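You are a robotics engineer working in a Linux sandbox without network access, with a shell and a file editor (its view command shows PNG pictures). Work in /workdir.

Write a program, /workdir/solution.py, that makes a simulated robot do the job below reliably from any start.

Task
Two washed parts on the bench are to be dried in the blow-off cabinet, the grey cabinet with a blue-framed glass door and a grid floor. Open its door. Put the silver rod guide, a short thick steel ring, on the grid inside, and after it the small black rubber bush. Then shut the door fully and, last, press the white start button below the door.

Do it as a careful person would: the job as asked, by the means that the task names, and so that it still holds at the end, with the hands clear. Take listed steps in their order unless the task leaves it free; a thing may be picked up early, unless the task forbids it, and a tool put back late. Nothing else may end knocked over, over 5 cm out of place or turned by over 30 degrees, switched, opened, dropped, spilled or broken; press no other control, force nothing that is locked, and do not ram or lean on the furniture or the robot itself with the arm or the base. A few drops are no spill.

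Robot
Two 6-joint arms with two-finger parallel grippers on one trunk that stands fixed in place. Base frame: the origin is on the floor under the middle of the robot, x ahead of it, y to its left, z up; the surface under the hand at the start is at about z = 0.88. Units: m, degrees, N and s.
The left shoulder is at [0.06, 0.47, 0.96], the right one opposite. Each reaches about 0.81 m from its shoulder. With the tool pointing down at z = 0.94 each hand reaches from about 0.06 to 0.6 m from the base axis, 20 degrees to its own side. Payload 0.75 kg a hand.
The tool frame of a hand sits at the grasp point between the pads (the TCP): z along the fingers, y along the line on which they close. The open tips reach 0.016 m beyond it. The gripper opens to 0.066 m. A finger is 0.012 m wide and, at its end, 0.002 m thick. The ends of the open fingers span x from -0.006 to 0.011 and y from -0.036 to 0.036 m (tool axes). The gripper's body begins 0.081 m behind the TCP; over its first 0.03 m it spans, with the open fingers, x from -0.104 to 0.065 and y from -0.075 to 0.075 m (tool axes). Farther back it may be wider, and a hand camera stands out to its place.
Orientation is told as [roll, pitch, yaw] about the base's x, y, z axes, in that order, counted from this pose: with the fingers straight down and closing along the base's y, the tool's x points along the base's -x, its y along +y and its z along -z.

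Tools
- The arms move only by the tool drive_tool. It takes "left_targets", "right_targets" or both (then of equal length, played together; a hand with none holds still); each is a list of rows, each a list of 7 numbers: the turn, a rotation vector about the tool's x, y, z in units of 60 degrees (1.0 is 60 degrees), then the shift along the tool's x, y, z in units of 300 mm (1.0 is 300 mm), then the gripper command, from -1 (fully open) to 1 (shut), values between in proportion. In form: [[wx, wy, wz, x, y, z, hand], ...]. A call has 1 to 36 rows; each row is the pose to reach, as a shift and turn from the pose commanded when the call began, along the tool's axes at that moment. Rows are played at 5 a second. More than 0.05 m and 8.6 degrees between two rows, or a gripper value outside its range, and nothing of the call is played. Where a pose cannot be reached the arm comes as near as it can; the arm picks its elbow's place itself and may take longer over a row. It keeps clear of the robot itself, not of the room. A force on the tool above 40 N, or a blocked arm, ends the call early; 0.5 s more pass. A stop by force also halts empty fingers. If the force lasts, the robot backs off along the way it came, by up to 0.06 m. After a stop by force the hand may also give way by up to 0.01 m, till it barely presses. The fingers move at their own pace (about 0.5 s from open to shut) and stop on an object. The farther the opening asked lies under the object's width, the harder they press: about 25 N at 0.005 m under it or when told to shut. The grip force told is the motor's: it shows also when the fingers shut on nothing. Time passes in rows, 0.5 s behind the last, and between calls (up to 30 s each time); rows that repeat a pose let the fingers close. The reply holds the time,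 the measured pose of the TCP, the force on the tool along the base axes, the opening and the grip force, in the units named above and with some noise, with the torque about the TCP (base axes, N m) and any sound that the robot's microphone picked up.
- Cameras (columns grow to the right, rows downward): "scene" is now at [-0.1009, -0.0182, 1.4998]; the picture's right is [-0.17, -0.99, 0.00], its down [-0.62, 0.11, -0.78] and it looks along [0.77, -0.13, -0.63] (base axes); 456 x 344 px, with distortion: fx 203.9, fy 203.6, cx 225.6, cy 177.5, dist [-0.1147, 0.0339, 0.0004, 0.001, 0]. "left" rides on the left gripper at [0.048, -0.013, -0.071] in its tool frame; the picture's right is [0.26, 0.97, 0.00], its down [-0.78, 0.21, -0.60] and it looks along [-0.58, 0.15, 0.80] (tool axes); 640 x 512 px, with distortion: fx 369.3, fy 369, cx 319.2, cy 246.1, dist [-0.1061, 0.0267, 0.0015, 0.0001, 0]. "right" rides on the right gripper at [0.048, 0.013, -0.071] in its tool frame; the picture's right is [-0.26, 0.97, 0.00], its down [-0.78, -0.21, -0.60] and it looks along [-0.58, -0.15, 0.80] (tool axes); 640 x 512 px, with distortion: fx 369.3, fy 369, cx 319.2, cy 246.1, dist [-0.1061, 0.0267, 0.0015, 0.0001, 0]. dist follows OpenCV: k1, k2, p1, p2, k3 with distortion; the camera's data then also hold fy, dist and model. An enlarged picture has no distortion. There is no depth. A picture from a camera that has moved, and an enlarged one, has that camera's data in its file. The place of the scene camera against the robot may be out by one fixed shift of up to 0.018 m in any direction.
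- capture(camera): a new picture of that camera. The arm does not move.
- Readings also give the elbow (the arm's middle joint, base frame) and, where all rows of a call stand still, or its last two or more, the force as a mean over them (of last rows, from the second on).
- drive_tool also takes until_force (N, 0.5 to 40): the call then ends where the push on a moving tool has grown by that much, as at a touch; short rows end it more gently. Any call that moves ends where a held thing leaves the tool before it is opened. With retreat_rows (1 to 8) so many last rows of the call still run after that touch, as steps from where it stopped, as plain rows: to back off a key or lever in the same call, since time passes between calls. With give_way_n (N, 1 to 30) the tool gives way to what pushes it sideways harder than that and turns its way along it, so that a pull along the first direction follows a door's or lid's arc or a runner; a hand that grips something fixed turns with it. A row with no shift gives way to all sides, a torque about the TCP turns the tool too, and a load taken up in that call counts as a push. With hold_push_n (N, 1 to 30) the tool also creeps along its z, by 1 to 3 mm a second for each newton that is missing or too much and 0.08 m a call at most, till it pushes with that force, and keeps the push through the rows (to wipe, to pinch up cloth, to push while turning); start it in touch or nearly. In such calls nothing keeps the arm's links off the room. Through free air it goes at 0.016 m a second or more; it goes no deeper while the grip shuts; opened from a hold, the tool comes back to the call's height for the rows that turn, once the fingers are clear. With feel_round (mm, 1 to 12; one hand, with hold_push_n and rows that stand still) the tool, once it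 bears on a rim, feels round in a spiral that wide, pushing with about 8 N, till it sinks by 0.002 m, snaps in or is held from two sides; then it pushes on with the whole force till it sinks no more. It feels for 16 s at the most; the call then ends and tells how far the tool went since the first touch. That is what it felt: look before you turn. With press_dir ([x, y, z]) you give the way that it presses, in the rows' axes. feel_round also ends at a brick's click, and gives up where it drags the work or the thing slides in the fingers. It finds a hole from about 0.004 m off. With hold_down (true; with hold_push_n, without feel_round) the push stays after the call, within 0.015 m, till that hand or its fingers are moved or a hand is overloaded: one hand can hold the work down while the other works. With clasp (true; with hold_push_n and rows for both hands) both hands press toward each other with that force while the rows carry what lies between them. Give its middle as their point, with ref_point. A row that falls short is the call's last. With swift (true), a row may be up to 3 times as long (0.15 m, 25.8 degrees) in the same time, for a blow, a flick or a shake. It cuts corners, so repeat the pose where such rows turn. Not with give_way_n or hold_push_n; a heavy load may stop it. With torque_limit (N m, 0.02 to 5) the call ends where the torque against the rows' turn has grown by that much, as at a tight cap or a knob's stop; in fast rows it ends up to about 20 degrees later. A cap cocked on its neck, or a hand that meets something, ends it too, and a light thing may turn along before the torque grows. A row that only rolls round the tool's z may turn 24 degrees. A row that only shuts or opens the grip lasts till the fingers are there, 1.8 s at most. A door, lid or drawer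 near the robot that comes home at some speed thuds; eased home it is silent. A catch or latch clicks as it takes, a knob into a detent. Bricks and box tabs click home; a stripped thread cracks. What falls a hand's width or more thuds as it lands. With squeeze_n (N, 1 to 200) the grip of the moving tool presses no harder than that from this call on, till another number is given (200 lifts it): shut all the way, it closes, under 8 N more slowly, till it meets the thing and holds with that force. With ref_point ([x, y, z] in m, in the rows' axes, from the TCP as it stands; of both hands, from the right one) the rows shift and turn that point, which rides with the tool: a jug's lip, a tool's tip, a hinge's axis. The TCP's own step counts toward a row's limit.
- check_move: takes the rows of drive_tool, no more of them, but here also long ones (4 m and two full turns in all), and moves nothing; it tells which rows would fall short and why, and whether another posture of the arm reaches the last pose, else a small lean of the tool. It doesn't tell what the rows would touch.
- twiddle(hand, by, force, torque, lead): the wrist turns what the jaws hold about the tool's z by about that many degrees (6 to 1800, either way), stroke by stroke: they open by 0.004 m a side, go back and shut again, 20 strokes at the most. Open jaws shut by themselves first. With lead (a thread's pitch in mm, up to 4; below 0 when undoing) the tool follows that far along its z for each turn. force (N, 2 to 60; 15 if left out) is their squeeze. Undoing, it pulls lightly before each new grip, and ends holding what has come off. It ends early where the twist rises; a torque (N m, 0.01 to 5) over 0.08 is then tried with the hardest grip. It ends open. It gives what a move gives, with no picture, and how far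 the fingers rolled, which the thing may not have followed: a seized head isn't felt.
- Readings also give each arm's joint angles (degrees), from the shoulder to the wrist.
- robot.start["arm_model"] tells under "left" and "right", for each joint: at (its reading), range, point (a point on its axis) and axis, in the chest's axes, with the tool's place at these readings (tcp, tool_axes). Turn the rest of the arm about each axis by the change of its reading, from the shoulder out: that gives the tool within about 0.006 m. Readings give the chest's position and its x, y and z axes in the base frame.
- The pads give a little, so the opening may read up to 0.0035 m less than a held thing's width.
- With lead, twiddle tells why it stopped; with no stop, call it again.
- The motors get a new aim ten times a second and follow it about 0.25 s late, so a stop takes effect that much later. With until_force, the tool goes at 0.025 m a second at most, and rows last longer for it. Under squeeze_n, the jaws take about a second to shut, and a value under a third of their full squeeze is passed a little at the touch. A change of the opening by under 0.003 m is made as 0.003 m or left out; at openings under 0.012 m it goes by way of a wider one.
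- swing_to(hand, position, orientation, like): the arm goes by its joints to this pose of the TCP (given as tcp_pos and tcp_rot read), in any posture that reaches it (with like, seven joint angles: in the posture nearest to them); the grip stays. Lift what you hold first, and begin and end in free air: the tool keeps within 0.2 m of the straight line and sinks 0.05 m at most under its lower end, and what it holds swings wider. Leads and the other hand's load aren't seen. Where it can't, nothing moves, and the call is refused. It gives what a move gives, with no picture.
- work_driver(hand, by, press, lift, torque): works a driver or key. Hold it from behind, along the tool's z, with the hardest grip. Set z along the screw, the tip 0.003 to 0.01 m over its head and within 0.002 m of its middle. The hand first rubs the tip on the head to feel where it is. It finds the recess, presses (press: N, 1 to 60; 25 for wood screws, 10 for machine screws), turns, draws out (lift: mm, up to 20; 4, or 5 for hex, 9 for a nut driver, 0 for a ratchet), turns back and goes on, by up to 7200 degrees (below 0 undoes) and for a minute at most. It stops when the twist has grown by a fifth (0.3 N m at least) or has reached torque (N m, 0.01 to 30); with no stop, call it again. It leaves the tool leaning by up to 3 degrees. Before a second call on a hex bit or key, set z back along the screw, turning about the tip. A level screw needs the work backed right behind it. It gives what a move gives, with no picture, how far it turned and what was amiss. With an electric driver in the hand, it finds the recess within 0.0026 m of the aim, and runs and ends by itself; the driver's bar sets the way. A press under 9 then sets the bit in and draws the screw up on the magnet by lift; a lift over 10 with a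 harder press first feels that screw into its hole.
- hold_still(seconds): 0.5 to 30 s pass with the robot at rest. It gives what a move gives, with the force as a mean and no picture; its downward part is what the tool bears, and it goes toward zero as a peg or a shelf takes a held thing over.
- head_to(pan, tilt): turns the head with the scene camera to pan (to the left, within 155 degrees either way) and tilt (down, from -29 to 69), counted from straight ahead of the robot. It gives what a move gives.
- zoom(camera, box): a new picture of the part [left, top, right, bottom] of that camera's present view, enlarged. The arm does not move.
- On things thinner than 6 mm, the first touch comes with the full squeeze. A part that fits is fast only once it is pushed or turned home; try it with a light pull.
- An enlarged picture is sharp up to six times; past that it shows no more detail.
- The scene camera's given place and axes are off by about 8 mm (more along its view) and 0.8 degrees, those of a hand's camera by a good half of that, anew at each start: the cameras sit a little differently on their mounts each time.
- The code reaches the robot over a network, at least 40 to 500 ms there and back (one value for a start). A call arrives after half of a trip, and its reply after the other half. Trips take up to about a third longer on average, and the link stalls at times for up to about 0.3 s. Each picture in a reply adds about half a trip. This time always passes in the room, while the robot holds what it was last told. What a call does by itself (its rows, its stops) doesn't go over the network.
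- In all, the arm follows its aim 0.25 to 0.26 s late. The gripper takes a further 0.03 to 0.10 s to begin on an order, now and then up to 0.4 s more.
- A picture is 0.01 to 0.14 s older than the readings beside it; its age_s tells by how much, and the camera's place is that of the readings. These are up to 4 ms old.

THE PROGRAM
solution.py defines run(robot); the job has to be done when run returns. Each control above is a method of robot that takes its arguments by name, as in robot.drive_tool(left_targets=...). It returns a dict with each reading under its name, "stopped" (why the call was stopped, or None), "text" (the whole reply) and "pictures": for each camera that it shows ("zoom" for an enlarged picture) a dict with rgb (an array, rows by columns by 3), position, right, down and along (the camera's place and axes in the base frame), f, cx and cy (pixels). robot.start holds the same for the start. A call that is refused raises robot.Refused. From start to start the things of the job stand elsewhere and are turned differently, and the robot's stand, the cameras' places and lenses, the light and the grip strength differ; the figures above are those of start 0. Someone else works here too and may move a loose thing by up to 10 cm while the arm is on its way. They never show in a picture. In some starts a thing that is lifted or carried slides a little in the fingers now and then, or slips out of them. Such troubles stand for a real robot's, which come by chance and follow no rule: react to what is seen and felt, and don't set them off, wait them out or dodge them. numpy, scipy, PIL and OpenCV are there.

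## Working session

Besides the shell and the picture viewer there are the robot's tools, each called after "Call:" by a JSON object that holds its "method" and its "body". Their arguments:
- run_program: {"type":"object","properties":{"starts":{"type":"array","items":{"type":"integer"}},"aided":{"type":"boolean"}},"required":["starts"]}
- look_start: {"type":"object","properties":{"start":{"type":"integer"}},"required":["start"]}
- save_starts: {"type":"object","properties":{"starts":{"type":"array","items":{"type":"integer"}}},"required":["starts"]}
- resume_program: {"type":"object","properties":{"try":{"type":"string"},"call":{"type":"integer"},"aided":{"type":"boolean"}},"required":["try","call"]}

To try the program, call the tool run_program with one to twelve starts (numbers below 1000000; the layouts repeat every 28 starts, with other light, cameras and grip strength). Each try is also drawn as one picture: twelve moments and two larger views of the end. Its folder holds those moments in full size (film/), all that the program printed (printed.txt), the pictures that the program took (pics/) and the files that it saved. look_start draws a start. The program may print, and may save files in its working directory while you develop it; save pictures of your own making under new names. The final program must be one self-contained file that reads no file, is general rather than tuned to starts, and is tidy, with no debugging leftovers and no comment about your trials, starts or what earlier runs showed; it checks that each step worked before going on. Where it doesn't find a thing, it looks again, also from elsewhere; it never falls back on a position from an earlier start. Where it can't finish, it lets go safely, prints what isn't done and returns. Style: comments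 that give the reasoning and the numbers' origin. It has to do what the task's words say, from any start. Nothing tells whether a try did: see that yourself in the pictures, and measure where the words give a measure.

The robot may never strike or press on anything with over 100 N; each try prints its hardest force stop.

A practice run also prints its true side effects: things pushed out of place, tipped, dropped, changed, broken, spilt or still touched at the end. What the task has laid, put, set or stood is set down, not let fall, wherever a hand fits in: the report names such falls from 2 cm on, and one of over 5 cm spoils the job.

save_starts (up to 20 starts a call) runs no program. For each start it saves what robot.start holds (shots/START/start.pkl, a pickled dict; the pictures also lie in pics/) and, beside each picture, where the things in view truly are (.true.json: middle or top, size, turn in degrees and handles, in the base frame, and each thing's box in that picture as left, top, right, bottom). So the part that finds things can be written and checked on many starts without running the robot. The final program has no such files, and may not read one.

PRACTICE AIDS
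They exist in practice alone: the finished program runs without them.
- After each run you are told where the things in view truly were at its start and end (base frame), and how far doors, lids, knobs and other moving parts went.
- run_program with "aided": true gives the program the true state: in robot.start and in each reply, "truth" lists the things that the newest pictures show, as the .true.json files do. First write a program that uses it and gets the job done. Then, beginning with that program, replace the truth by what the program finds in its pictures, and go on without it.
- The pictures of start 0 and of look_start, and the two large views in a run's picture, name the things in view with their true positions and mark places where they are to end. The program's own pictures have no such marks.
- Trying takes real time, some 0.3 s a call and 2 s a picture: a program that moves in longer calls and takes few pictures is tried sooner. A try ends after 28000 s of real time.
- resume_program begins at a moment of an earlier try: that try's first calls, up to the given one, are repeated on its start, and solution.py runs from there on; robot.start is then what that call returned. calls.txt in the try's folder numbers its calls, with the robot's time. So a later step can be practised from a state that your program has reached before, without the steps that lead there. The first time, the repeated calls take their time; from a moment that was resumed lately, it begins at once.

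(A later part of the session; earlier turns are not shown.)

Call:
{"method": "run_program", "body": {"starts": [2800,2801,2802,2803,2805,2806,2807,2810,2811,2812,2815,2819]}}

```text
start 2800: the program ran to its end; ended at 243 s after 122 calls; force stops 0; side effects: none; picture: runs/021_start2800/film.png
truly, at the start (base frame, m): blow-off cabinet door middle [0.483, -0.152, 1.162], turned to 0.0 degrees (shut 0.0, open 110.0); wet rod guide middle [0.377, -0.511, 0.891], turned -43.0 degrees; blow-off cabinet grid top [0.635, -0.15, 1.012], turned -90.0 degrees; test bush middle [0.355, -0.26, 0.895], turned 140.0 degrees; blow-off cabinet start button middle [0.468, -0.105, 0.915], slid to -0.0 (shut 0.0, open 0.004); salt test coupon middle [0.445, 0.34, 0.921], turned -90.0 degrees; salt spray chamber start button middle [0.37, 0.385, 0.83], slid to -0.0 (shut 0.0, open 0.004); venting drill guard door middle [0.484, -0.748, 1.264], turned to 0.0 degrees (shut 0.0, open 110.0); salt spray chamber stop button middle [0.37, 0.295, 0.83], slid to -0.0 (shut 0.0, open 0.004); blow-off cabinet stop button middle [0.468, -0.195, 0.915], slid to -0.0 (shut 0.0, open 0.004)
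truly, at the end (base frame, m): blow-off cabinet door middle [0.483, -0.152, 1.162], turned to -0.0 degrees (shut 0.0, open 110.0); wet rod guide middle [0.577, -0.13, 1.023], turned 27.0 degrees; blow-off cabinet grid top [0.635, -0.15, 1.012], turned -90.0 degrees; test bush middle [0.574, -0.208, 1.027], turned 128.0 degrees; blow-off cabinet start button middle [0.468, -0.105, 0.915], slid to -0.0 (shut 0.0, open 0.004); salt test coupon middle [0.445, 0.34, 0.921], turned -90.0 degrees; venting drill start button middle [0.468, -0.705, 0.915], slid to -0.0 (shut 0.0, open 0.004); salt spray chamber start button middle [0.37, 0.385, 0.83], slid to -0.0 (shut 0.0, open 0.004); venting drill guard door middle [0.484, -0.748, 1.264], turned to 0.0 degrees (shut 0.0, open 110.0); blow-off cabinet stop button middle [0.468, -0.195, 0.915], slid to -0.0 (shut 0.0, open 0.004); salt spray chamber stop button middle [0.37, 0.295, 0.83], slid to -0.0 (shut 0.0, open 0.004); venting drill stop button middle [0.468, -0.795, 0.915], slid to -0.0 (shut 0.0, open 0.004); air bench nuts drawer middle [0.526, -0.595, 0.747], slid to 0.0 (shut 0.0, open 0.352)
truly, parts that move: blow-off cabinet door turns from 0 (shut) to 110 (open) degrees: 0 at the start, 0 to 92.1 on the way, -0 at the end; blow-off cabinet start button slides from 0 (shut) to 4 (open) mm: -0 at the start, -0 to 4 on the way, -0 at the end; salt spray chamber start button slides from 0 (shut) to 4 (open) mm: -0 at the start, -0 to -0 on the way, -0 at the end; venting drill guard door turns from 0 (shut) to 110 (open) degrees: 0 at the start, 0 to 0 on the way, 0 at the end; salt spray chamber stop button slides from 0 (shut) to 4 (open) mm: -0 at the start, -0 to -0 on the way, -0 at the end; blow-off cabinet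 stop button slides from 0 (shut) to 4 (open) mm: -0 at the start, -0 to -0 on the way, -0 at the end; air bench hex keys drawer slides from 0 (shut) to 352 (open) mm: 0 at the start, 0 to 0 on the way, 0 at the end; air bench nuts drawer slides from 0 (shut) to 352 (open) mm: 0 at the start, 0 to 0 on the way, 0 at the end
Done: both parts are on the grid, the door is shut and the cabinet has started.

start 2801: the program ran to its end; ended at 256 s after 127 calls; force stops 0; side effects: none; picture: runs/021_start2801/film.png
truly, at the start (base frame, m): blow-off cabinet door middle [0.483, -0.052, 1.162], turned to 0.0 degrees (shut 0.0, open 110.0); wet rod guide middle [0.437, -0.415, 0.891], turned 132.0 degrees; test bush middle [0.484, -0.305, 0.895], turned 36.0 degrees; blow-off cabinet start button middle [0.468, -0.005, 0.915], slid to -0.0 (shut 0.0, open 0.004); venting drill guard door middle [0.484, -0.648, 1.264], turned to 0.0 degrees (shut 0.0, open 110.0); salt test coupon middle [0.445, 0.44, 0.921], turned -90.0 degrees; venting drill start button middle [0.468, -0.605, 0.915], slid to -0.0 (shut 0.0, open 0.004); salt spray chamber start button middle [0.37, 0.485, 0.83], slid to -0.0 (shut 0.0, open 0.004); salt spray chamber stop button middle [0.37, 0.395, 0.83], slid to -0.0 (shut 0.0, open 0.004); venting drill stop button middle [0.468, -0.695, 0.915], slid to -0.0 (shut 0.0, open 0.004); venting drill drill middle [0.645, -0.672, 1.08], turned to -0.0 degrees (shut 0.0, open 360.0)
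truly, at the end (base frame, m): blow-off cabinet door middle [0.483, -0.052, 1.162], turned to -0.0 degrees (shut 0.0, open 110.0); wet rod guide middle [0.559, -0.038, 1.023], turned -174.0 degrees; blow-off cabinet grid top [0.635, -0.05, 1.012], turned -90.0 degrees; test bush middle [0.558, -0.108, 1.027], turned 24.0 degrees; blow-off cabinet start button middle [0.468, -0.005, 0.915], slid to -0.0 (shut 0.0, open 0.004); salt test coupon middle [0.445, 0.44, 0.921], turned -90.0 degrees; venting drill start button middle [0.468, -0.605, 0.915], slid to -0.0 (shut 0.0, open 0.004); venting drill guard door middle [0.484, -0.648, 1.264], turned to 0.0 degrees (shut 0.0, open 110.0); salt spray chamber start button middle [0.37, 0.485, 0.83], slid to -0.0 (shut 0.0, open 0.004); venting drill stop button middle [0.468, -0.695, 0.915], slid to -0.0 (shut 0.0, open 0.004); salt spray chamber stop button middle [0.37, 0.395, 0.83], slid to -0.0 (shut 0.0, open 0.004); venting drill drill middle [0.645, -0.672, 1.08], turned to -0.0 degrees (shut 0.0, open 360.0); air bench nuts drawer middle [0.526, -0.495, 0.747], slid to 0.0 (shut 0.0, open 0.352); blow-off cabinet stop button middle [0.468, -0.095, 0.915], slid to -0.0 (shut 0.0, open 0.004); venting drill drill slide middle [0.645, -0.754, 1.077], slid to 0.0 (shut 0.0, open 0.036)
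truly, parts that move: blow-off cabinet door turns from 0 (shut) to 110 (open) degrees: 0 at the start, 0 to 93.3 on the way, -0 at the end; blow-off cabinet start button slides from 0 (shut) to 4 (open) mm: -0 at the start, -0 to 4 on the way, -0 at the end; venting drill guard door turns from 0 (shut) to 110 (open) degrees: 0 at the start, 0 to 0 on the way, 0 at the end; venting drill start button slides from 0 (shut) to 4 (open) mm: -0 at the start, -0 to -0 on the way, -0 at the end; salt spray chamber start button slides from 0 (shut) to 4 (open) mm: -0 at the start, -0 to -0 on the way, -0 at the end; salt spray chamber stop button slides from 0 (shut) to 4 (open) mm: -0 at the start, -0 to -0 on the way, -0 at the end; venting drill stop button slides from 0 (shut) to 4 (open) mm: -0 at the start, -0 to -0 on the way, -0 at the end; venting drill drill turns from 0 (shut) to 360 (open) degrees: -0 at the start, -0 to -0 on the way, -0 at the end
Trying again: the rod guide is not where it was.
Done: both parts are on the grid, the door is shut and the cabinet has started.

start 2802: the program ran to its end; ended at 247 s after 122 calls; force stops 0; side effects: none; picture: runs/021_start2802/film.png
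truly, at the start (base frame, m): blow-off cabinet door middle [0.483, -0.052, 1.162], turned to 0.0 degrees (shut 0.0, open 110.0); wet rod guide middle [0.424, -0.469, 0.891], turned 40.0 degrees; blow-off cabinet grid top [0.635, -0.05, 1.012], turned -90.0 degrees; test bush middle [0.383, -0.118, 0.895], turned 161.0 degrees; blow-off cabinet start button middle [0.468, -0.005, 0.915], slid to -0.0 (shut 0.0, open 0.004); venting drill guard door middle [0.484, -0.648, 1.264], turned to 0.0 degrees (shut 0.0, open 110.0); salt test coupon middle [0.445, 0.44, 0.921], turned -90.0 degrees; venting drill start button middle [0.468, -0.605, 0.915], slid to -0.0 (shut 0.0, open 0.004); salt spray chamber start button middle [0.37, 0.485, 0.83], slid to -0.0 (shut 0.0, open 0.004); salt spray chamber stop button middle [0.37, 0.395, 0.83], slid to -0.0 (shut 0.0, open 0.004); venting drill stop button middle [0.468, -0.695, 0.915], slid to -0.0 (shut 0.0, open 0.004); venting drill drill middle [0.645, -0.672, 1.08], turned to -0.0 degrees (shut 0.0, open 360.0)
truly, at the end (base frame, m): blow-off cabinet door middle [0.483, -0.052, 1.162], turned to -0.0 degrees (shut 0.0, open 110.0); wet rod guide middle [0.558, -0.055, 1.023], turned 109.0 degrees; blow-off cabinet grid top [0.635, -0.05, 1.012], turned -90.0 degrees; test bush middle [0.553, -0.124, 1.027], turned 142.0 degrees; blow-off cabinet start button middle [0.468, -0.005, 0.915], slid to -0.0 (shut 0.0, open 0.004); salt test coupon middle [0.445, 0.44, 0.921], turned -90.0 degrees; venting drill start button middle [0.468, -0.605, 0.915], slid to -0.0 (shut 0.0, open 0.004); venting drill guard door middle [0.484, -0.648, 1.264], turned to 0.0 degrees (shut 0.0, open 110.0); venting drill stop button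 middle [0.468, -0.695, 0.915], slid to -0.0 (shut 0.0, open 0.004); salt spray chamber start button middle [0.37, 0.485, 0.83], slid to -0.0 (shut 0.0, open 0.004); salt spray chamber stop button middle [0.37, 0.395, 0.83], slid to -0.0 (shut 0.0, open 0.004); venting drill drill middle [0.645, -0.672, 1.08], turned to -0.0 degrees (shut 0.0, open 360.0); air bench nuts drawer middle [0.526, -0.495, 0.747], slid to 0.0 (shut 0.0, open 0.352); blow-off cabinet stop button middle [0.468, -0.095, 0.915], slid to -0.0 (shut 0.0, open 0.004); venting drill drill slide middle [0.645, -0.754, 1.077], slid to 0.0 (shut 0.0, open 0.036)
truly, parts that move: blow-off cabinet door turns from 0 (shut) to 110 (open) degrees: 0 at the start, 0 to 93.6 on the way, -0 at the end; blow-off cabinet start button slides from 0 (shut) to 4 (open) mm: -0 at the start, -0 to 4 on the way, -0 at the end; venting drill guard door turns from 0 (shut) to 110 (open) degrees: 0 at the start, 0 to 0 on the way, 0 at the end; venting drill start button slides from 0 (shut) to 4 (open) mm: -0 at the start, -0 to -0 on the way, -0 at the end; salt spray chamber start button slides from 0 (shut) to 4 (open) mm: -0 at the start, -0 to -0 on the way, -0 at the end; salt spray chamber stop button slides from 0 (shut) to 4 (open) mm: -0 at the start, -0 to -0 on the way, -0 at the end; venting drill stop button slides from 0 (shut) to 4 (open) mm: -0 at the start, -0 to -0 on the way, -0 at the end; venting drill drill turns from 0 (shut) to 360 (open) degrees: -0 at the start, -0 to -0 on the way, -0 at the end
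Done: both parts are on the grid, the door is shut and the cabinet has started.

start 2803: the program ran to its end; ended at 255 s after 124 calls; force stops 0; side effects: none; picture: runs/021_start2803/film.png
truly, at the start (base frame, m): blow-off cabinet door middle [0.433, -0.002, 1.162], turned to 0.0 degrees (shut 0.0, open 110.0); wet rod guide middle [0.362, -0.399, 0.891], turned 89.0 degrees; blow-off cabinet grid top [0.585, 0.0, 1.012], turned -90.0 degrees; test bush middle [0.318, -0.263, 0.895], turned -119.0 degrees; blow-off cabinet start button middle [0.418, 0.045, 0.915], slid to -0.0 (shut 0.0, open 0.004); venting drill guard door middle [0.434, -0.598, 1.264], turned to 0.0 degrees (shut 0.0, open 110.0); salt test coupon middle [0.395, 0.49, 0.921], turned -90.0 degrees; venting drill start button middle [0.418, -0.555, 0.915], slid to -0.0 (shut 0.0, open 0.004); venting drill stop button middle [0.418, -0.645, 0.915], slid to -0.0 (shut 0.0, open 0.004); salt spray chamber stop button middle [0.32, 0.445, 0.83], slid to -0.0 (shut 0.0, open 0.004); salt spray chamber start button middle [0.32, 0.535, 0.83], slid to -0.0 (shut 0.0, open 0.004); venting drill drill middle [0.595, -0.622, 1.08], turned to -0.0 degrees (shut 0.0, open 360.0); venting drill drill slide middle [0.595, -0.704, 1.077], slid to 0.0 (shut 0.0, open 0.036); air bench nuts drawer middle [0.476, -0.445, 0.747], slid to 0.0 (shut 0.0, open 0.352); salt spray chamber test time dial middle [0.311, 0.49, 0.71], turned to 0.0 degrees (shut 0.0, open 120.0)
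truly, at the end (base frame, m): blow-off cabinet door middle [0.433, -0.002, 1.162], turned to -0.0 degrees (shut 0.0, open 110.0); wet rod guide middle [0.508, -0.003, 1.023], turned 169.0 degrees; blow-off cabinet grid top [0.585, 0.0, 1.012], turned -90.0 degrees; test bush middle [0.504, -0.072, 1.027], turned -99.0 degrees; blow-off cabinet start button middle [0.418, 0.045, 0.915], slid to -0.0 (shut 0.0, open 0.004); salt test coupon middle [0.395, 0.49, 0.921], turned -90.0 degrees; venting drill start button middle [0.418, -0.555, 0.915], slid to -0.0 (shut 0.0, open 0.004); venting drill guard door middle [0.434, -0.598, 1.264], turned to 0.0 degrees (shut 0.0, open 110.0); venting drill stop button middle [0.418, -0.645, 0.915], slid to -0.0 (shut 0.0, open 0.004); salt spray chamber stop button middle [0.32, 0.445, 0.83], slid to -0.0 (shut 0.0, open 0.004); salt spray chamber start button middle [0.32, 0.535, 0.83], slid to -0.0 (shut 0.0, open 0.004); venting drill drill middle [0.595, -0.622, 1.08], turned to -0.0 degrees (shut 0.0, open 360.0); air bench nuts drawer middle [0.476, -0.445, 0.747], slid to 0.0 (shut 0.0, open 0.352); venting drill drill slide middle [0.595, -0.704, 1.077], slid to 0.0 (shut 0.0, open 0.036); salt spray chamber test time dial middle [0.311, 0.49, 0.71], turned to 0.0 degrees (shut 0.0, open 120.0)
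truly, parts that move: blow-off cabinet door turns from 0 (shut) to 110 (open) degrees: 0 at the start, 0 to 94 on the way, -0 at the end; blow-off cabinet start button slides from 0 (shut) to 4 (open) mm: -0 at the start, -0 to 4 on the way, -0 at the end; venting drill guard door turns from 0 (shut) to 110 (open) degrees: 0 at the start, 0 to 0 on the way, 0 at the end; venting drill start button slides from 0 (shut) to 4 (open) mm: -0 at the start, -0 to -0 on the way, -0 at the end; venting drill stop button slides from 0 (shut) to 4 (open) mm: -0 at the start, -0 to -0 on the way, -0 at the end; salt spray chamber stop button slides from 0 (shut) to 4 (open) mm: -0 at the start, -0 to -0 on the way, -0 at the end; salt spray chamber start button slides from 0 (shut) to 4 (open) mm: -0 at the start, -0 to -0 on the way, -0 at the end; venting drill drill turns from 0 (shut) to 360 (open) degrees: -0 at the start, -0 to -0 on the way, -0 at the end
Done: both parts are on the grid, the door is shut and the cabinet has started.

start 2805: the program ran to its end; ended at 255 s after 128 calls; force stops 0; side effects: none; picture: runs/021_start2805/film.png
truly, at the start (base frame, m): blow-off cabinet door middle [0.483, -0.052, 1.162], turned to 0.0 degrees (shut 0.0, open 110.0); wet rod guide middle [0.452, -0.293, 0.891], turned 67.0 degrees; blow-off cabinet grid top [0.635, -0.05, 1.012], turned -90.0 degrees; test bush middle [0.419, -0.197, 0.895], turned 115.0 degrees; blow-off cabinet start button middle [0.468, -0.005, 0.915], slid to -0.0 (shut 0.0, open 0.004); venting drill guard door middle [0.484, -0.648, 1.264], turned to 0.0 degrees (shut 0.0, open 110.0); salt test coupon middle [0.445, 0.44, 0.921], turned -90.0 degrees; venting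 drill start button middle [0.468, -0.605, 0.915], slid to -0.0 (shut 0.0, open 0.004); salt spray chamber start button middle [0.37, 0.485, 0.83], slid to -0.0 (shut 0.0, open 0.004); salt spray chamber stop button middle [0.37, 0.395, 0.83], slid to -0.0 (shut 0.0, open 0.004); venting drill stop button middle [0.468, -0.695, 0.915], slid to -0.0 (shut 0.0, open 0.004); venting drill drill middle [0.645, -0.672, 1.08], turned to -0.0 degrees (shut 0.0, open 360.0)
truly, at the end (base frame, m): blow-off cabinet door middle [0.483, -0.052, 1.162], turned to -0.0 degrees (shut 0.0, open 110.0); wet rod guide middle [0.561, -0.045, 1.023], turned 97.0 degrees; blow-off cabinet grid top [0.635, -0.05, 1.012], turned -90.0 degrees; test bush middle [0.561, -0.124, 1.027], turned 100.0 degrees; blow-off cabinet start button middle [0.468, -0.005, 0.915], slid to -0.0 (shut 0.0, open 0.004); venting drill start button middle [0.468, -0.605, 0.915], slid to -0.0 (shut 0.0, open 0.004); salt test coupon middle [0.445, 0.44, 0.921], turned -90.0 degrees; venting drill guard door middle [0.484, -0.648, 1.264], turned to 0.0 degrees (shut 0.0, open 110.0); venting drill stop button middle [0.468, -0.695, 0.915], slid to -0.0 (shut 0.0, open 0.004); salt spray chamber start button middle [0.37, 0.485, 0.83], slid to -0.0 (shut 0.0, open 0.004); salt spray chamber stop button middle [0.37, 0.395, 0.83], slid to -0.0 (shut 0.0, open 0.004); venting drill drill middle [0.645, -0.672, 1.08], turned to -0.0 degrees (shut 0.0, open 360.0); air bench nuts drawer middle [0.526, -0.495, 0.747], slid to 0.0 (shut 0.0, open 0.352); venting drill drill slide middle [0.645, -0.754, 1.077], slid to 0.0 (shut 0.0, open 0.036); blow-off cabinet stop button middle [0.468, -0.095, 0.915], slid to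 -0.0 (shut 0.0, open 0.004)
truly, parts that move: blow-off cabinet door turns from 0 (shut) to 110 (open) degrees: 0 at the start, 0 to 92.6 on the way, -0 at the end; blow-off cabinet start button slides from 0 (shut) to 4 (open) mm: -0 at the start, -0 to 4 on the way, -0 at the end; venting drill guard door turns from 0 (shut) to 110 (open) degrees: 0 at the start, 0 to 0 on the way, 0 at the end; venting drill start button slides from 0 (shut) to 4 (open) mm: -0 at the start, -0 to -0 on the way, -0 at the end; salt spray chamber start button slides from 0 (shut) to 4 (open) mm: -0 at the start, -0 to -0 on the way, -0 at the end; salt spray chamber stop button slides from 0 (shut) to 4 (open) mm: -0 at the start, -0 to -0 on the way, -0 at the end; venting drill stop button slides from 0 (shut) to 4 (open) mm: -0 at the start, -0 to -0 on the way, -0 at the end; venting drill drill turns from 0 (shut) to 360 (open) degrees: -0 at the start, -0 to -0 on the way, -0 at the end
Trying again: the rod guide is not where it was.
Done: both parts are on the grid, the door is shut and the cabinet has started.

start 2806: the program ran to its end; ended at 290 s after 121 calls; force stops 0; side effects: none; picture: runs/021_start2806/film.png
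truly, at the start (base frame, m): blow-off cabinet door middle [0.433, -0.102, 1.162], turned to 0.0 degrees (shut 0.0, open 110.0); wet rod guide middle [0.323, -0.377, 0.891], turned -138.0 degrees; blow-off cabinet grid top [0.585, -0.1, 1.012], turned -90.0 degrees; test bush middle [0.293, -0.309, 0.895], turned -166.0 degrees; blow-off cabinet start button middle [0.418, -0.055, 0.915], slid to -0.0 (shut 0.0, open 0.004); salt test coupon middle [0.395, 0.39, 0.921], turned -90.0 degrees; salt spray chamber start button middle [0.32, 0.435, 0.83], slid to -0.0 (shut 0.0, open 0.004); venting drill guard door middle [0.434, -0.698, 1.264], turned to 0.0 degrees (shut 0.0, open 110.0); salt spray chamber stop button middle [0.32, 0.345, 0.83], slid to -0.0 (shut 0.0, open 0.004); venting drill start button middle [0.418, -0.655, 0.915], slid to -0.0 (shut 0.0, open 0.004); blow-off cabinet stop button middle [0.418, -0.145, 0.915], slid to -0.0 (shut 0.0, open 0.004); venting drill stop button middle [0.418, -0.745, 0.915], slid to -0.0 (shut 0.0, open 0.004)
truly, at the end (base frame, m): blow-off cabinet door middle [0.433, -0.102, 1.162], turned to -0.0 degrees (shut 0.0, open 110.0); wet rod guide middle [0.527, -0.08, 1.023], turned -174.0 degrees; blow-off cabinet grid top [0.585, -0.1, 1.012], turned -90.0 degrees; test bush middle [0.524, -0.16, 1.027], turned -132.0 degrees; blow-off cabinet start button middle [0.418, -0.055, 0.915], slid to -0.0 (shut 0.0, open 0.004); salt test coupon middle [0.395, 0.39, 0.921], turned -90.0 degrees; venting drill start button middle [0.418, -0.655, 0.915], slid to -0.0 (shut 0.0, open 0.004); salt spray chamber start button middle [0.32, 0.435, 0.83], slid to -0.0 (shut 0.0, open 0.004); venting drill guard door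 middle [0.434, -0.698, 1.264], turned to 0.0 degrees (shut 0.0, open 110.0); salt spray chamber stop button middle [0.32, 0.345, 0.83], slid to -0.0 (shut 0.0, open 0.004); venting drill stop button middle [0.418, -0.745, 0.915], slid to -0.0 (shut 0.0, open 0.004); blow-off cabinet stop button middle [0.418, -0.145, 0.915], slid to -0.0 (shut 0.0, open 0.004); air bench nuts drawer middle [0.476, -0.545, 0.747], slid to 0.0 (shut 0.0, open 0.352)
truly, parts that move: blow-off cabinet door turns from 0 (shut) to 110 (open) degrees: 0 at the start, 0 to 93 on the way, -0 at the end; blow-off cabinet start button slides from 0 (shut) to 4 (open) mm: -0 at the start, -0 to 4 on the way, -0 at the end; salt spray chamber start button slides from 0 (shut) to 4 (open) mm: -0 at the start, -0 to -0 on the way, -0 at the end; venting drill guard door turns from 0 (shut) to 110 (open) degrees: 0 at the start, 0 to 0 on the way, 0 at the end; salt spray chamber stop button slides from 0 (shut) to 4 (open) mm: -0 at the start, -0 to -0 on the way, -0 at the end; venting drill start button slides from 0 (shut) to 4 (open) mm: -0 at the start, -0 to -0 on the way, -0 at the end; blow-off cabinet stop button slides from 0 (shut) to 4 (open) mm: -0 at the start, -0 to -0 on the way, -0 at the end; venting drill stop button slides from 0 (shut) to 4 (open) mm: -0 at the start, -0 to -0 on the way, -0 at the end
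Done: both parts are on the grid, the door is shut and the cabinet has started.

start 2807: the program ran to its end; ended at 259 s after 126 calls; force stops 0; side effects: none; picture: runs/021_start2807/film.png
truly, at the start (base frame, m): blow-off cabinet door middle [0.483, -0.102, 1.162], turned to 0.0 degrees (shut 0.0, open 110.0); wet rod guide middle [0.45, -0.305, 0.891], turned 18.0 degrees; blow-off cabinet grid top [0.635, -0.1, 1.012], turned -90.0 degrees; test bush middle [0.337, -0.309, 0.895], turned -103.0 degrees; salt test coupon middle [0.445, 0.39, 0.921], turned -90.0 degrees; venting drill guard door middle [0.484, -0.698, 1.264], turned to 0.0 degrees (shut 0.0, open 110.0); salt spray chamber start button middle [0.37, 0.435, 0.83], slid to -0.0 (shut 0.0, open 0.004); salt spray chamber stop button middle [0.37, 0.345, 0.83], slid to -0.0 (shut 0.0, open 0.004); venting drill drill middle [0.645, -0.722, 1.08], turned to -0.0 degrees (shut 0.0, open 360.0)
truly, at the end (base frame, m): blow-off cabinet door middle [0.483, -0.102, 1.162], turned to -0.0 degrees (shut 0.0, open 110.0); wet rod guide middle [0.561, -0.11, 1.023], turned 66.0 degrees; blow-off cabinet grid top [0.635, -0.1, 1.012], turned -90.0 degrees; test bush middle [0.558, -0.173, 1.027], turned -72.0 degrees; blow-off cabinet start button middle [0.468, -0.055, 0.915], slid to -0.0 (shut 0.0, open 0.004); salt test coupon middle [0.445, 0.39, 0.921], turned -90.0 degrees; venting drill start button middle [0.468, -0.655, 0.915], slid to -0.0 (shut 0.0, open 0.004); venting drill guard door middle [0.484, -0.698, 1.264], turned to 0.0 degrees (shut 0.0, open 110.0); salt spray chamber start button middle [0.37, 0.435, 0.83], slid to -0.0 (shut 0.0, open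 0.004); salt spray chamber stop button middle [0.37, 0.345, 0.83], slid to -0.0 (shut 0.0, open 0.004); venting drill stop button middle [0.468, -0.745, 0.915], slid to -0.0 (shut 0.0, open 0.004); blow-off cabinet stop button middle [0.468, -0.145, 0.915], slid to -0.0 (shut 0.0, open 0.004); air bench nuts drawer middle [0.526, -0.545, 0.747], slid to 0.0 (shut 0.0, open 0.352)
truly, parts that move: blow-off cabinet door turns from 0 (shut) to 110 (open) degrees: 0 at the start, 0 to 92.4 on the way, -0 at the end; venting drill guard door turns from 0 (shut) to 110 (open) degrees: 0 at the start, 0 to 0 on the way, 0 at the end; salt spray chamber start button slides from 0 (shut) to 4 (open) mm: -0 at the start, -0 to -0 on the way, -0 at the end; salt spray chamber stop button slides from 0 (shut) to 4 (open) mm: -0 at the start, -0 to -0 on the way, -0 at the end; venting drill drill turns from 0 (shut) to 360 (open) degrees: -0 at the start, -0 to -0 on the way, -0 at the end; blow-off cabinet start button slides from 0 (shut) to 4 (open) mm: -0 at the start, -0 to 4 on the way, -0 at the end; blow-off cabinet stop button slides from 0 (shut) to 4 (open) mm: -0 at the start, -0 to -0 on the way, -0 at the end; air bench hex keys drawer slides from 0 (shut) to 352 (open) mm: 0 at the start, 0 to 0 on the way, 0 at the end
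Done: both parts are on the grid, the door is shut and the cabinet has started.

start 2810: the program ran to its end; ended at 239 s after 126 calls; force stops 0; side effects: none; picture: runs/021_start2810/film.png
truly, at the start (base frame, m): blow-off cabinet door middle [0.483, -0.052, 1.162], turned to 0.0 degrees (shut 0.0, open 110.0); wet rod guide middle [0.452, -0.391, 0.891], turned -33.0 degrees; blow-off cabinet grid top [0.635, -0.05, 1.012], turned -90.0 degrees; test bush middle [0.352, -0.306, 0.895], turned -63.0 degrees; venting drill guard door middle [0.484, -0.648, 1.264], turned to 0.0 degrees (shut 0.0, open 110.0); salt test coupon middle [0.445, 0.44, 0.921], turned -90.0 degrees; venting drill start button middle [0.468, -0.605, 0.915], slid to -0.0 (shut 0.0, open 0.004); salt spray chamber start button middle [0.37, 0.485, 0.83], slid to -0.0 (shut 0.0, open 0.004); salt spray chamber stop button middle [0.37, 0.395, 0.83], slid to -0.0 (shut 0.0, open 0.004); venting drill drill middle [0.645, -0.672, 1.08], turned to -0.0 degrees (shut 0.0, open 360.0)
truly, at the end (base frame, m): blow-off cabinet door middle [0.483, -0.052, 1.162], turned to -0.0 degrees (shut 0.0, open 110.0); wet rod guide middle [0.559, -0.058, 1.023], turned 11.0 degrees; blow-off cabinet grid top [0.635, -0.05, 1.012], turned -90.0 degrees; test bush middle [0.555, -0.122, 1.027], turned -37.0 degrees; blow-off cabinet start button middle [0.468, -0.005, 0.915], slid to -0.0 (shut 0.0, open 0.004); venting drill start button middle [0.468, -0.605, 0.915], slid to -0.0 (shut 0.0, open 0.004); salt test coupon middle [0.445, 0.44, 0.921], turned -90.0 degrees; venting drill guard door middle [0.484, -0.648, 1.264], turned to 0.0 degrees (shut 0.0,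 open 110.0); venting drill stop button middle [0.468, -0.695, 0.915], slid to -0.0 (shut 0.0, open 0.004); salt spray chamber start button middle [0.37, 0.485, 0.83], slid to -0.0 (shut 0.0, open 0.004); salt spray chamber stop button middle [0.37, 0.395, 0.83], slid to -0.0 (shut 0.0, open 0.004); venting drill drill middle [0.645, -0.672, 1.08], turned to -0.0 degrees (shut 0.0, open 360.0); air bench nuts drawer middle [0.526, -0.495, 0.747], slid to 0.0 (shut 0.0, open 0.352); venting drill drill slide middle [0.645, -0.754, 1.077], slid to 0.0 (shut 0.0, open 0.036); blow-off cabinet stop button middle [0.468, -0.095, 0.915], slid to -0.0 (shut 0.0, open 0.004)
truly, parts that move: blow-off cabinet door turns from 0 (shut) to 110 (open) degrees: 0 at the start, 0 to 92.8 on the way, -0 at the end; venting drill guard door turns from 0 (shut) to 110 (open) degrees: 0 at the start, 0 to 0 on the way, 0 at the end; venting drill start button slides from 0 (shut) to 4 (open) mm: -0 at the start, -0 to -0 on the way, -0 at the end; salt spray chamber start button slides from 0 (shut) to 4 (open) mm: -0 at the start, -0 to -0 on the way, -0 at the end; salt spray chamber stop button slides from 0 (shut) to 4 (open) mm: -0 at the start, -0 to -0 on the way, -0 at the end; venting drill drill turns from 0 (shut) to 360 (open) degrees: -0 at the start, -0 to -0 on the way, -0 at the end; blow-off cabinet start button slides from 0 (shut) to 4 (open) mm: -0 at the start, -0 to 4 on the way, -0 at the end; blow-off cabinet stop button slides from 0 (shut) to 4 (open) mm: -0 at the start, -0 to -0 on the way, -0 at the end
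Done: both parts are on the grid, the door is shut and the cabinet has started.

start 2811: the program ran to its end; ended at 259 s after 117 calls; force stops 0; side effects: none; picture: runs/021_start2811/film.png
truly, at the start (base frame, m): blow-off cabinet door middle [0.483, -0.152, 1.162], turned to 0.0 degrees (shut 0.0, open 110.0); wet rod guide middle [0.336, -0.463, 0.891], turned -64.0 degrees; blow-off cabinet grid top [0.635, -0.15, 1.012], turned -90.0 degrees; test bush middle [0.351, -0.374, 0.895], turned -35.0 degrees; blow-off cabinet start button middle [0.468, -0.105, 0.915], slid to -0.0 (shut 0.0, open 0.004); salt test coupon middle [0.445, 0.34, 0.921], turned -90.0 degrees; salt spray chamber start button middle [0.37, 0.385, 0.83], slid to -0.0 (shut 0.0, open 0.004); venting drill guard door middle [0.484, -0.748, 1.264], turned to 0.0 degrees (shut 0.0, open 110.0); venting drill start button middle [0.468, -0.705, 0.915], slid to -0.0 (shut 0.0, open 0.004); salt spray chamber stop button middle [0.37, 0.295, 0.83], slid to -0.0 (shut 0.0, open 0.004); blow-off cabinet stop button middle [0.468, -0.195, 0.915], slid to -0.0 (shut 0.0, open 0.004); venting drill stop button middle [0.468, -0.795, 0.915], slid to -0.0 (shut 0.0, open 0.004)
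truly, at the end (base frame, m): blow-off cabinet door middle [0.483, -0.152, 1.162], turned to -0.0 degrees (shut 0.0, open 110.0); wet rod guide middle [0.58, -0.134, 1.023], turned -86.0 degrees; blow-off cabinet grid top [0.635, -0.15, 1.012], turned -90.0 degrees; test bush middle [0.576, -0.212, 1.027], turned 0.0 degrees; blow-off cabinet start button middle [0.468, -0.105, 0.915], slid to -0.0 (shut 0.0, open 0.004); salt test coupon middle [0.445, 0.34, 0.921], turned -90.0 degrees; venting drill start button middle [0.468, -0.705, 0.915], slid to -0.0 (shut 0.0, open 0.004); salt spray chamber start button middle [0.37, 0.385, 0.83], slid to -0.0 (shut 0.0, open 0.004); blow-off cabinet stop button middle [0.468, -0.195, 0.915], slid to -0.0 (shut 0.0, open 0.004); venting drill guard door middle [0.484, -0.748, 1.264], turned to 0.0 degrees (shut 0.0, open 110.0); salt spray chamber stop button middle [0.37, 0.295, 0.83], slid to -0.0 (shut 0.0, open 0.004); venting drill stop button middle [0.468, -0.795, 0.915], slid to -0.0 (shut 0.0, open 0.004); air bench nuts drawer middle [0.526, -0.595, 0.747], slid to 0.0 (shut 0.0, open 0.352)
truly, parts that move: blow-off cabinet door turns from 0 (shut) to 110 (open) degrees: 0 at the start, 0 to 93 on the way, -0 at the end; blow-off cabinet start button slides from 0 (shut) to 4 (open) mm: -0 at the start, -0 to 4 on the way, -0 at the end; salt spray chamber start button slides from 0 (shut) to 4 (open) mm: -0 at the start, -0 to -0 on the way, -0 at the end; venting drill guard door turns from 0 (shut) to 110 (open) degrees: 0 at the start, 0 to 0 on the way, 0 at the end; venting drill start button slides from 0 (shut) to 4 (open) mm: -0 at the start, -0 to -0 on the way, -0 at the end; salt spray chamber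 stop button slides from 0 (shut) to 4 (open) mm: -0 at the start, -0 to -0 on the way, -0 at the end; blow-off cabinet stop button slides from 0 (shut) to 4 (open) mm: -0 at the start, -0 to -0 on the way, -0 at the end; venting drill stop button slides from 0 (shut) to 4 (open) mm: -0 at the start, -0 to -0 on the way, -0 at the end
Done: both parts are on the grid, the door is shut and the cabinet has started.

start 2812: the program ran to its end; ended at 257 s after 120 calls; force stops 0; side effects: none; picture: runs/021_start2812/film.png
truly, at the start (base frame, m): blow-off cabinet door middle [0.433, -0.102, 1.162], turned to 0.0 degrees (shut 0.0, open 110.0); wet rod guide middle [0.321, -0.39, 0.891], turned -158.0 degrees; blow-off cabinet grid top [0.585, -0.1, 1.012], turned -90.0 degrees; test bush middle [0.3, -0.178, 0.895], turned 22.0 degrees; blow-off cabinet start button middle [0.418, -0.055, 0.915], slid to -0.0 (shut 0.0, open 0.004); salt test coupon middle [0.395, 0.39, 0.921], turned -90.0 degrees; salt spray chamber start button middle [0.32, 0.435, 0.83], slid to -0.0 (shut 0.0, open 0.004); venting drill guard door middle [0.434, -0.698, 1.264], turned to 0.0 degrees (shut 0.0, open 110.0); salt spray chamber stop button middle [0.32, 0.345, 0.83], slid to -0.0 (shut 0.0, open 0.004); venting drill start button middle [0.418, -0.655, 0.915], slid to -0.0 (shut 0.0, open 0.004); blow-off cabinet stop button middle [0.418, -0.145, 0.915], slid to -0.0 (shut 0.0, open 0.004); venting drill stop button middle [0.418, -0.745, 0.915], slid to -0.0 (shut 0.0, open 0.004)
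truly, at the end (base frame, m): blow-off cabinet door middle [0.433, -0.102, 1.162], turned to -0.0 degrees (shut 0.0, open 110.0); wet rod guide middle [0.529, -0.083, 1.023], turned -80.0 degrees; blow-off cabinet grid top [0.585, -0.1, 1.012], turned -90.0 degrees; test bush middle [0.526, -0.161, 1.027], turned -32.0 degrees; blow-off cabinet start button middle [0.418, -0.055, 0.915], slid to -0.0 (shut 0.0, open 0.004); salt test coupon middle [0.395, 0.39, 0.921], turned -90.0 degrees; venting drill start button middle [0.418, -0.655, 0.915], slid to -0.0 (shut 0.0, open 0.004); venting drill guard door middle [0.434, -0.698, 1.264], turned to 0.0 degrees (shut 0.0, open 110.0); salt spray chamber start button middle [0.32, 0.435, 0.83], slid to -0.0 (shut 0.0, open 0.004); venting drill stop button middle [0.418, -0.745, 0.915], slid to -0.0 (shut 0.0, open 0.004); salt spray chamber stop button middle [0.32, 0.345, 0.83], slid to -0.0 (shut 0.0, open 0.004); venting drill drill middle [0.595, -0.722, 1.08], turned to -0.0 degrees (shut 0.0, open 360.0); air bench nuts drawer middle [0.476, -0.545, 0.747], slid to 0.0 (shut 0.0, open 0.352); blow-off cabinet stop button middle [0.418, -0.145, 0.915], slid to -0.0 (shut 0.0, open 0.004); venting drill drill slide middle [0.595, -0.804, 1.077], slid to 0.0 (shut 0.0, open 0.036)
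truly, parts that move: blow-off cabinet door turns from 0 (shut) to 110 (open) degrees: 0 at the start, 0 to 92 on the way, -0 at the end; blow-off cabinet start button slides from 0 (shut) to 4 (open) mm: -0 at the start, -0 to 4 on the way, -0 at the end; salt spray chamber start button slides from 0 (shut) to 4 (open) mm: -0 at the start, -0 to -0 on the way, -0 at the end; venting drill guard door turns from 0 (shut) to 110 (open) degrees: 0 at the start, 0 to 0 on the way, 0 at the end; salt spray chamber stop button slides from 0 (shut) to 4 (open) mm: -0 at the start, -0 to -0 on the way, -0 at the end; venting drill start button slides from 0 (shut) to 4 (open) mm: -0 at the start, -0 to -0 on the way, -0 at the end; blow-off cabinet stop button slides from 0 (shut) to 4 (open) mm: -0 at the start, -0 to -0 on the way, -0 at the end; venting drill stop button slides from 0 (shut) to 4 (open) mm: -0 at the start, -0 to -0 on the way, -0 at the end
Done: both parts are on the grid, the door is shut and the cabinet has started.

start 2815: the program ran to its end; ended at 277 s after 119 calls; force stops 0; side effects: none; picture: runs/021_start2815/film.png
truly, at the start (base frame, m): blow-off cabinet door middle [0.433, -0.102, 1.162], turned to 0.0 degrees (shut 0.0, open 110.0); wet rod guide middle [0.367, -0.3, 0.891], turned 37.0 degrees; blow-off cabinet grid top [0.585, -0.1, 1.012], turned -90.0 degrees; test bush middle [0.284, -0.274, 0.895], turned 164.0 degrees; blow-off cabinet start button middle [0.418, -0.055, 0.915], slid to -0.0 (shut 0.0, open 0.004); salt test coupon middle [0.395, 0.39, 0.921], turned -90.0 degrees; salt spray chamber start button middle [0.32, 0.435, 0.83], slid to -0.0 (shut 0.0, open 0.004); venting drill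 guard door middle [0.434, -0.698, 1.264], turned to 0.0 degrees (shut 0.0, open 110.0); salt spray chamber stop button middle [0.32, 0.345, 0.83], slid to -0.0 (shut 0.0, open 0.004); venting drill start button middle [0.418, -0.655, 0.915], slid to -0.0 (shut 0.0, open 0.004); blow-off cabinet stop button middle [0.418, -0.145, 0.915], slid to -0.0 (shut 0.0, open 0.004); venting drill stop button middle [0.418, -0.745, 0.915], slid to -0.0 (shut 0.0, open 0.004)
truly, at the end (base frame, m): blow-off cabinet door middle [0.433, -0.102, 1.162], turned to -0.0 degrees (shut 0.0, open 110.0); wet rod guide middle [0.525, -0.08, 1.023], turned 10.0 degrees; test bush middle [0.525, -0.16, 1.027], turned -177.0 degrees; blow-off cabinet start button middle [0.418, -0.055, 0.915], slid to -0.0 (shut 0.0, open 0.004); salt test coupon middle [0.395, 0.39, 0.921], turned -90.0 degrees; venting drill start button middle [0.418, -0.655, 0.915], slid to -0.0 (shut 0.0, open 0.004); venting drill guard door middle [0.434, -0.698, 1.264], turned to 0.0 degrees (shut 0.0, open 110.0); salt spray chamber start button middle [0.32, 0.435, 0.83], slid to -0.0 (shut 0.0, open 0.004); salt spray chamber stop button middle [0.32, 0.345, 0.83], slid to -0.0 (shut 0.0, open 0.004); venting drill stop button middle [0.418, -0.745, 0.915], slid to -0.0 (shut 0.0, open 0.004); blow-off cabinet stop button middle [0.418, -0.145, 0.915], slid to -0.0 (shut 0.0, open 0.004); venting drill drill middle [0.595, -0.722, 1.08], turned to -0.0 degrees (shut 0.0, open 360.0); air bench nuts drawer middle [0.476, -0.545, 0.747], slid to 0.0 (shut 0.0, open 0.352)
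truly, parts that move: blow-off cabinet door turns from 0 (shut) to 110 (open) degrees: 0 at the start, 0 to 92.4 on the way, -0 at the end; blow-off cabinet start button slides from 0 (shut) to 4 (open) mm: -0 at the start, -0 to 4 on the way, -0 at the end; salt spray chamber start button slides from 0 (shut) to 4 (open) mm: -0 at the start, -0 to -0 on the way, -0 at the end; venting drill guard door turns from 0 (shut) to 110 (open) degrees: 0 at the start, 0 to 0 on the way, 0 at the end; salt spray chamber stop button slides from 0 (shut) to 4 (open) mm: -0 at the start, -0 to -0 on the way, -0 at the end; venting drill start button slides from 0 (shut) to 4 (open) mm: -0 at the start, -0 to -0 on the way, -0 at the end; blow-off cabinet stop button slides from 0 (shut) to 4 (open) mm: -0 at the start, -0 to -0 on the way, -0 at the end; venting drill stop button slides from 0 (shut) to 4 (open) mm: -0 at the start, -0 to -0 on the way, -0 at the end
Done: both parts are on the grid, the door is shut and the cabinet has started.

start 2819: the program ran to its end; ended at 298 s after 129 calls; force stops 0; side effects: none; picture: runs/021_start2819/film.png
truly, at the start (base frame, m): blow-off cabinet door middle [0.483, -0.152, 1.162], turned to 0.0 degrees (shut 0.0, open 110.0); wet rod guide middle [0.391, -0.409, 0.891], turned -5.0 degrees; blow-off cabinet grid top [0.635, -0.15, 1.012], turned -90.0 degrees; test bush middle [0.337, -0.362, 0.895], turned 4.0 degrees; blow-off cabinet start button middle [0.468, -0.105, 0.915], slid to -0.0 (shut 0.0, open 0.004); salt test coupon middle [0.445, 0.34, 0.921], turned -90.0 degrees; salt spray chamber start button middle [0.37, 0.385, 0.83], slid to -0.0 (shut 0.0, open 0.004); venting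 drill guard door middle [0.484, -0.748, 1.264], turned to 0.0 degrees (shut 0.0, open 110.0); venting drill start button middle [0.468, -0.705, 0.915], slid to -0.0 (shut 0.0, open 0.004); salt spray chamber stop button middle [0.37, 0.295, 0.83], slid to -0.0 (shut 0.0, open 0.004); blow-off cabinet stop button middle [0.468, -0.195, 0.915], slid to -0.0 (shut 0.0, open 0.004); venting drill stop button middle [0.468, -0.795, 0.915], slid to -0.0 (shut 0.0, open 0.004)
truly, at the end (base frame, m): blow-off cabinet door middle [0.483, -0.152, 1.162], turned to -0.0 degrees (shut 0.0, open 110.0); wet rod guide middle [0.569, -0.127, 1.023], turned -57.0 degrees; blow-off cabinet grid top [0.635, -0.15, 1.012], turned -90.0 degrees; test bush middle [0.574, -0.208, 1.027], turned 31.0 degrees; blow-off cabinet start button middle [0.468, -0.105, 0.915], slid to -0.0 (shut 0.0, open 0.004); salt test coupon middle [0.445, 0.34, 0.921], turned -90.0 degrees; venting drill start button middle [0.468, -0.705, 0.915], slid to -0.0 (shut 0.0, open 0.004); venting drill guard door middle [0.484, -0.748, 1.264], turned to 0.0 degrees (shut 0.0, open 110.0); salt spray chamber start button middle [0.37, 0.385, 0.83], slid to -0.0 (shut 0.0, open 0.004); venting drill stop button middle [0.468, -0.795, 0.915], slid to -0.0 (shut 0.0, open 0.004); salt spray chamber stop button middle [0.37, 0.295, 0.83], slid to -0.0 (shut 0.0, open 0.004); blow-off cabinet stop button middle [0.468, -0.195, 0.915], slid to -0.0 (shut 0.0, open 0.004); air bench nuts drawer middle [0.526, -0.595, 0.747], slid to 0.0 (shut 0.0, open 0.352); venting drill drill middle [0.645, -0.772, 1.08], turned to -0.0 degrees (shut 0.0, open 360.0)
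truly, parts that move: blow-off cabinet door turns from 0 (shut) to 110 (open) degrees: 0 at the start, 0 to 92.4 on the way, -0 at the end; blow-off cabinet start button slides from 0 (shut) to 4 (open) mm: -0 at the start, -0 to 4 on the way, -0 at the end; salt spray chamber start button slides from 0 (shut) to 4 (open) mm: -0 at the start, -0 to -0 on the way, -0 at the end; venting drill guard door turns from 0 (shut) to 110 (open) degrees: 0 at the start, 0 to 0 on the way, 0 at the end; venting drill start button slides from 0 (shut) to 4 (open) mm: -0 at the start, -0 to -0 on the way, -0 at the end; salt spray chamber stop button slides from 0 (shut) to 4 (open) mm: -0 at the start, -0 to -0 on the way, -0 at the end; blow-off cabinet stop button slides from 0 (shut) to 4 (open) mm: -0 at the start, -0 to -0 on the way, -0 at the end; venting drill stop button slides from 0 (shut) to 4 (open) mm: -0 at the start, -0 to -0 on the way, -0 at the end
Trying again: the rod guide seems to be 21 mm aside.
Done: both parts are on the grid, the door is shut and the cabinet has started.
```

```bash
cd /workdir; wc -l solution.py; md5sum solution.py; cat dev/p1_head.py dev/p2_vision.py dev/p3_arm.py dev/p4_job.py dev/p5_run.py | md5sum; ls runs | tail -15; ls runs/021_start2801; cat runs/021_start2801/printed.txt
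```

```text
1428 solution.py
e625d999c5a13a372caf4f817f397261  solution.py
e625d999c5a13a372caf4f817f397261  -
020_start137
020_start138
020_start139
021_start2800
021_start2801
021_start2802
021_start2803
021_start2805
021_start2806
021_start2807
021_start2810
021_start2811
021_start2812
021_start2815
021_start2819
calls.txt
film
film.png
pics
printed.txt
solution.py
Trying again: the rod guide is not where it was.
Done: both parts are on the grid, the door is shut and the cabinet has started.
```

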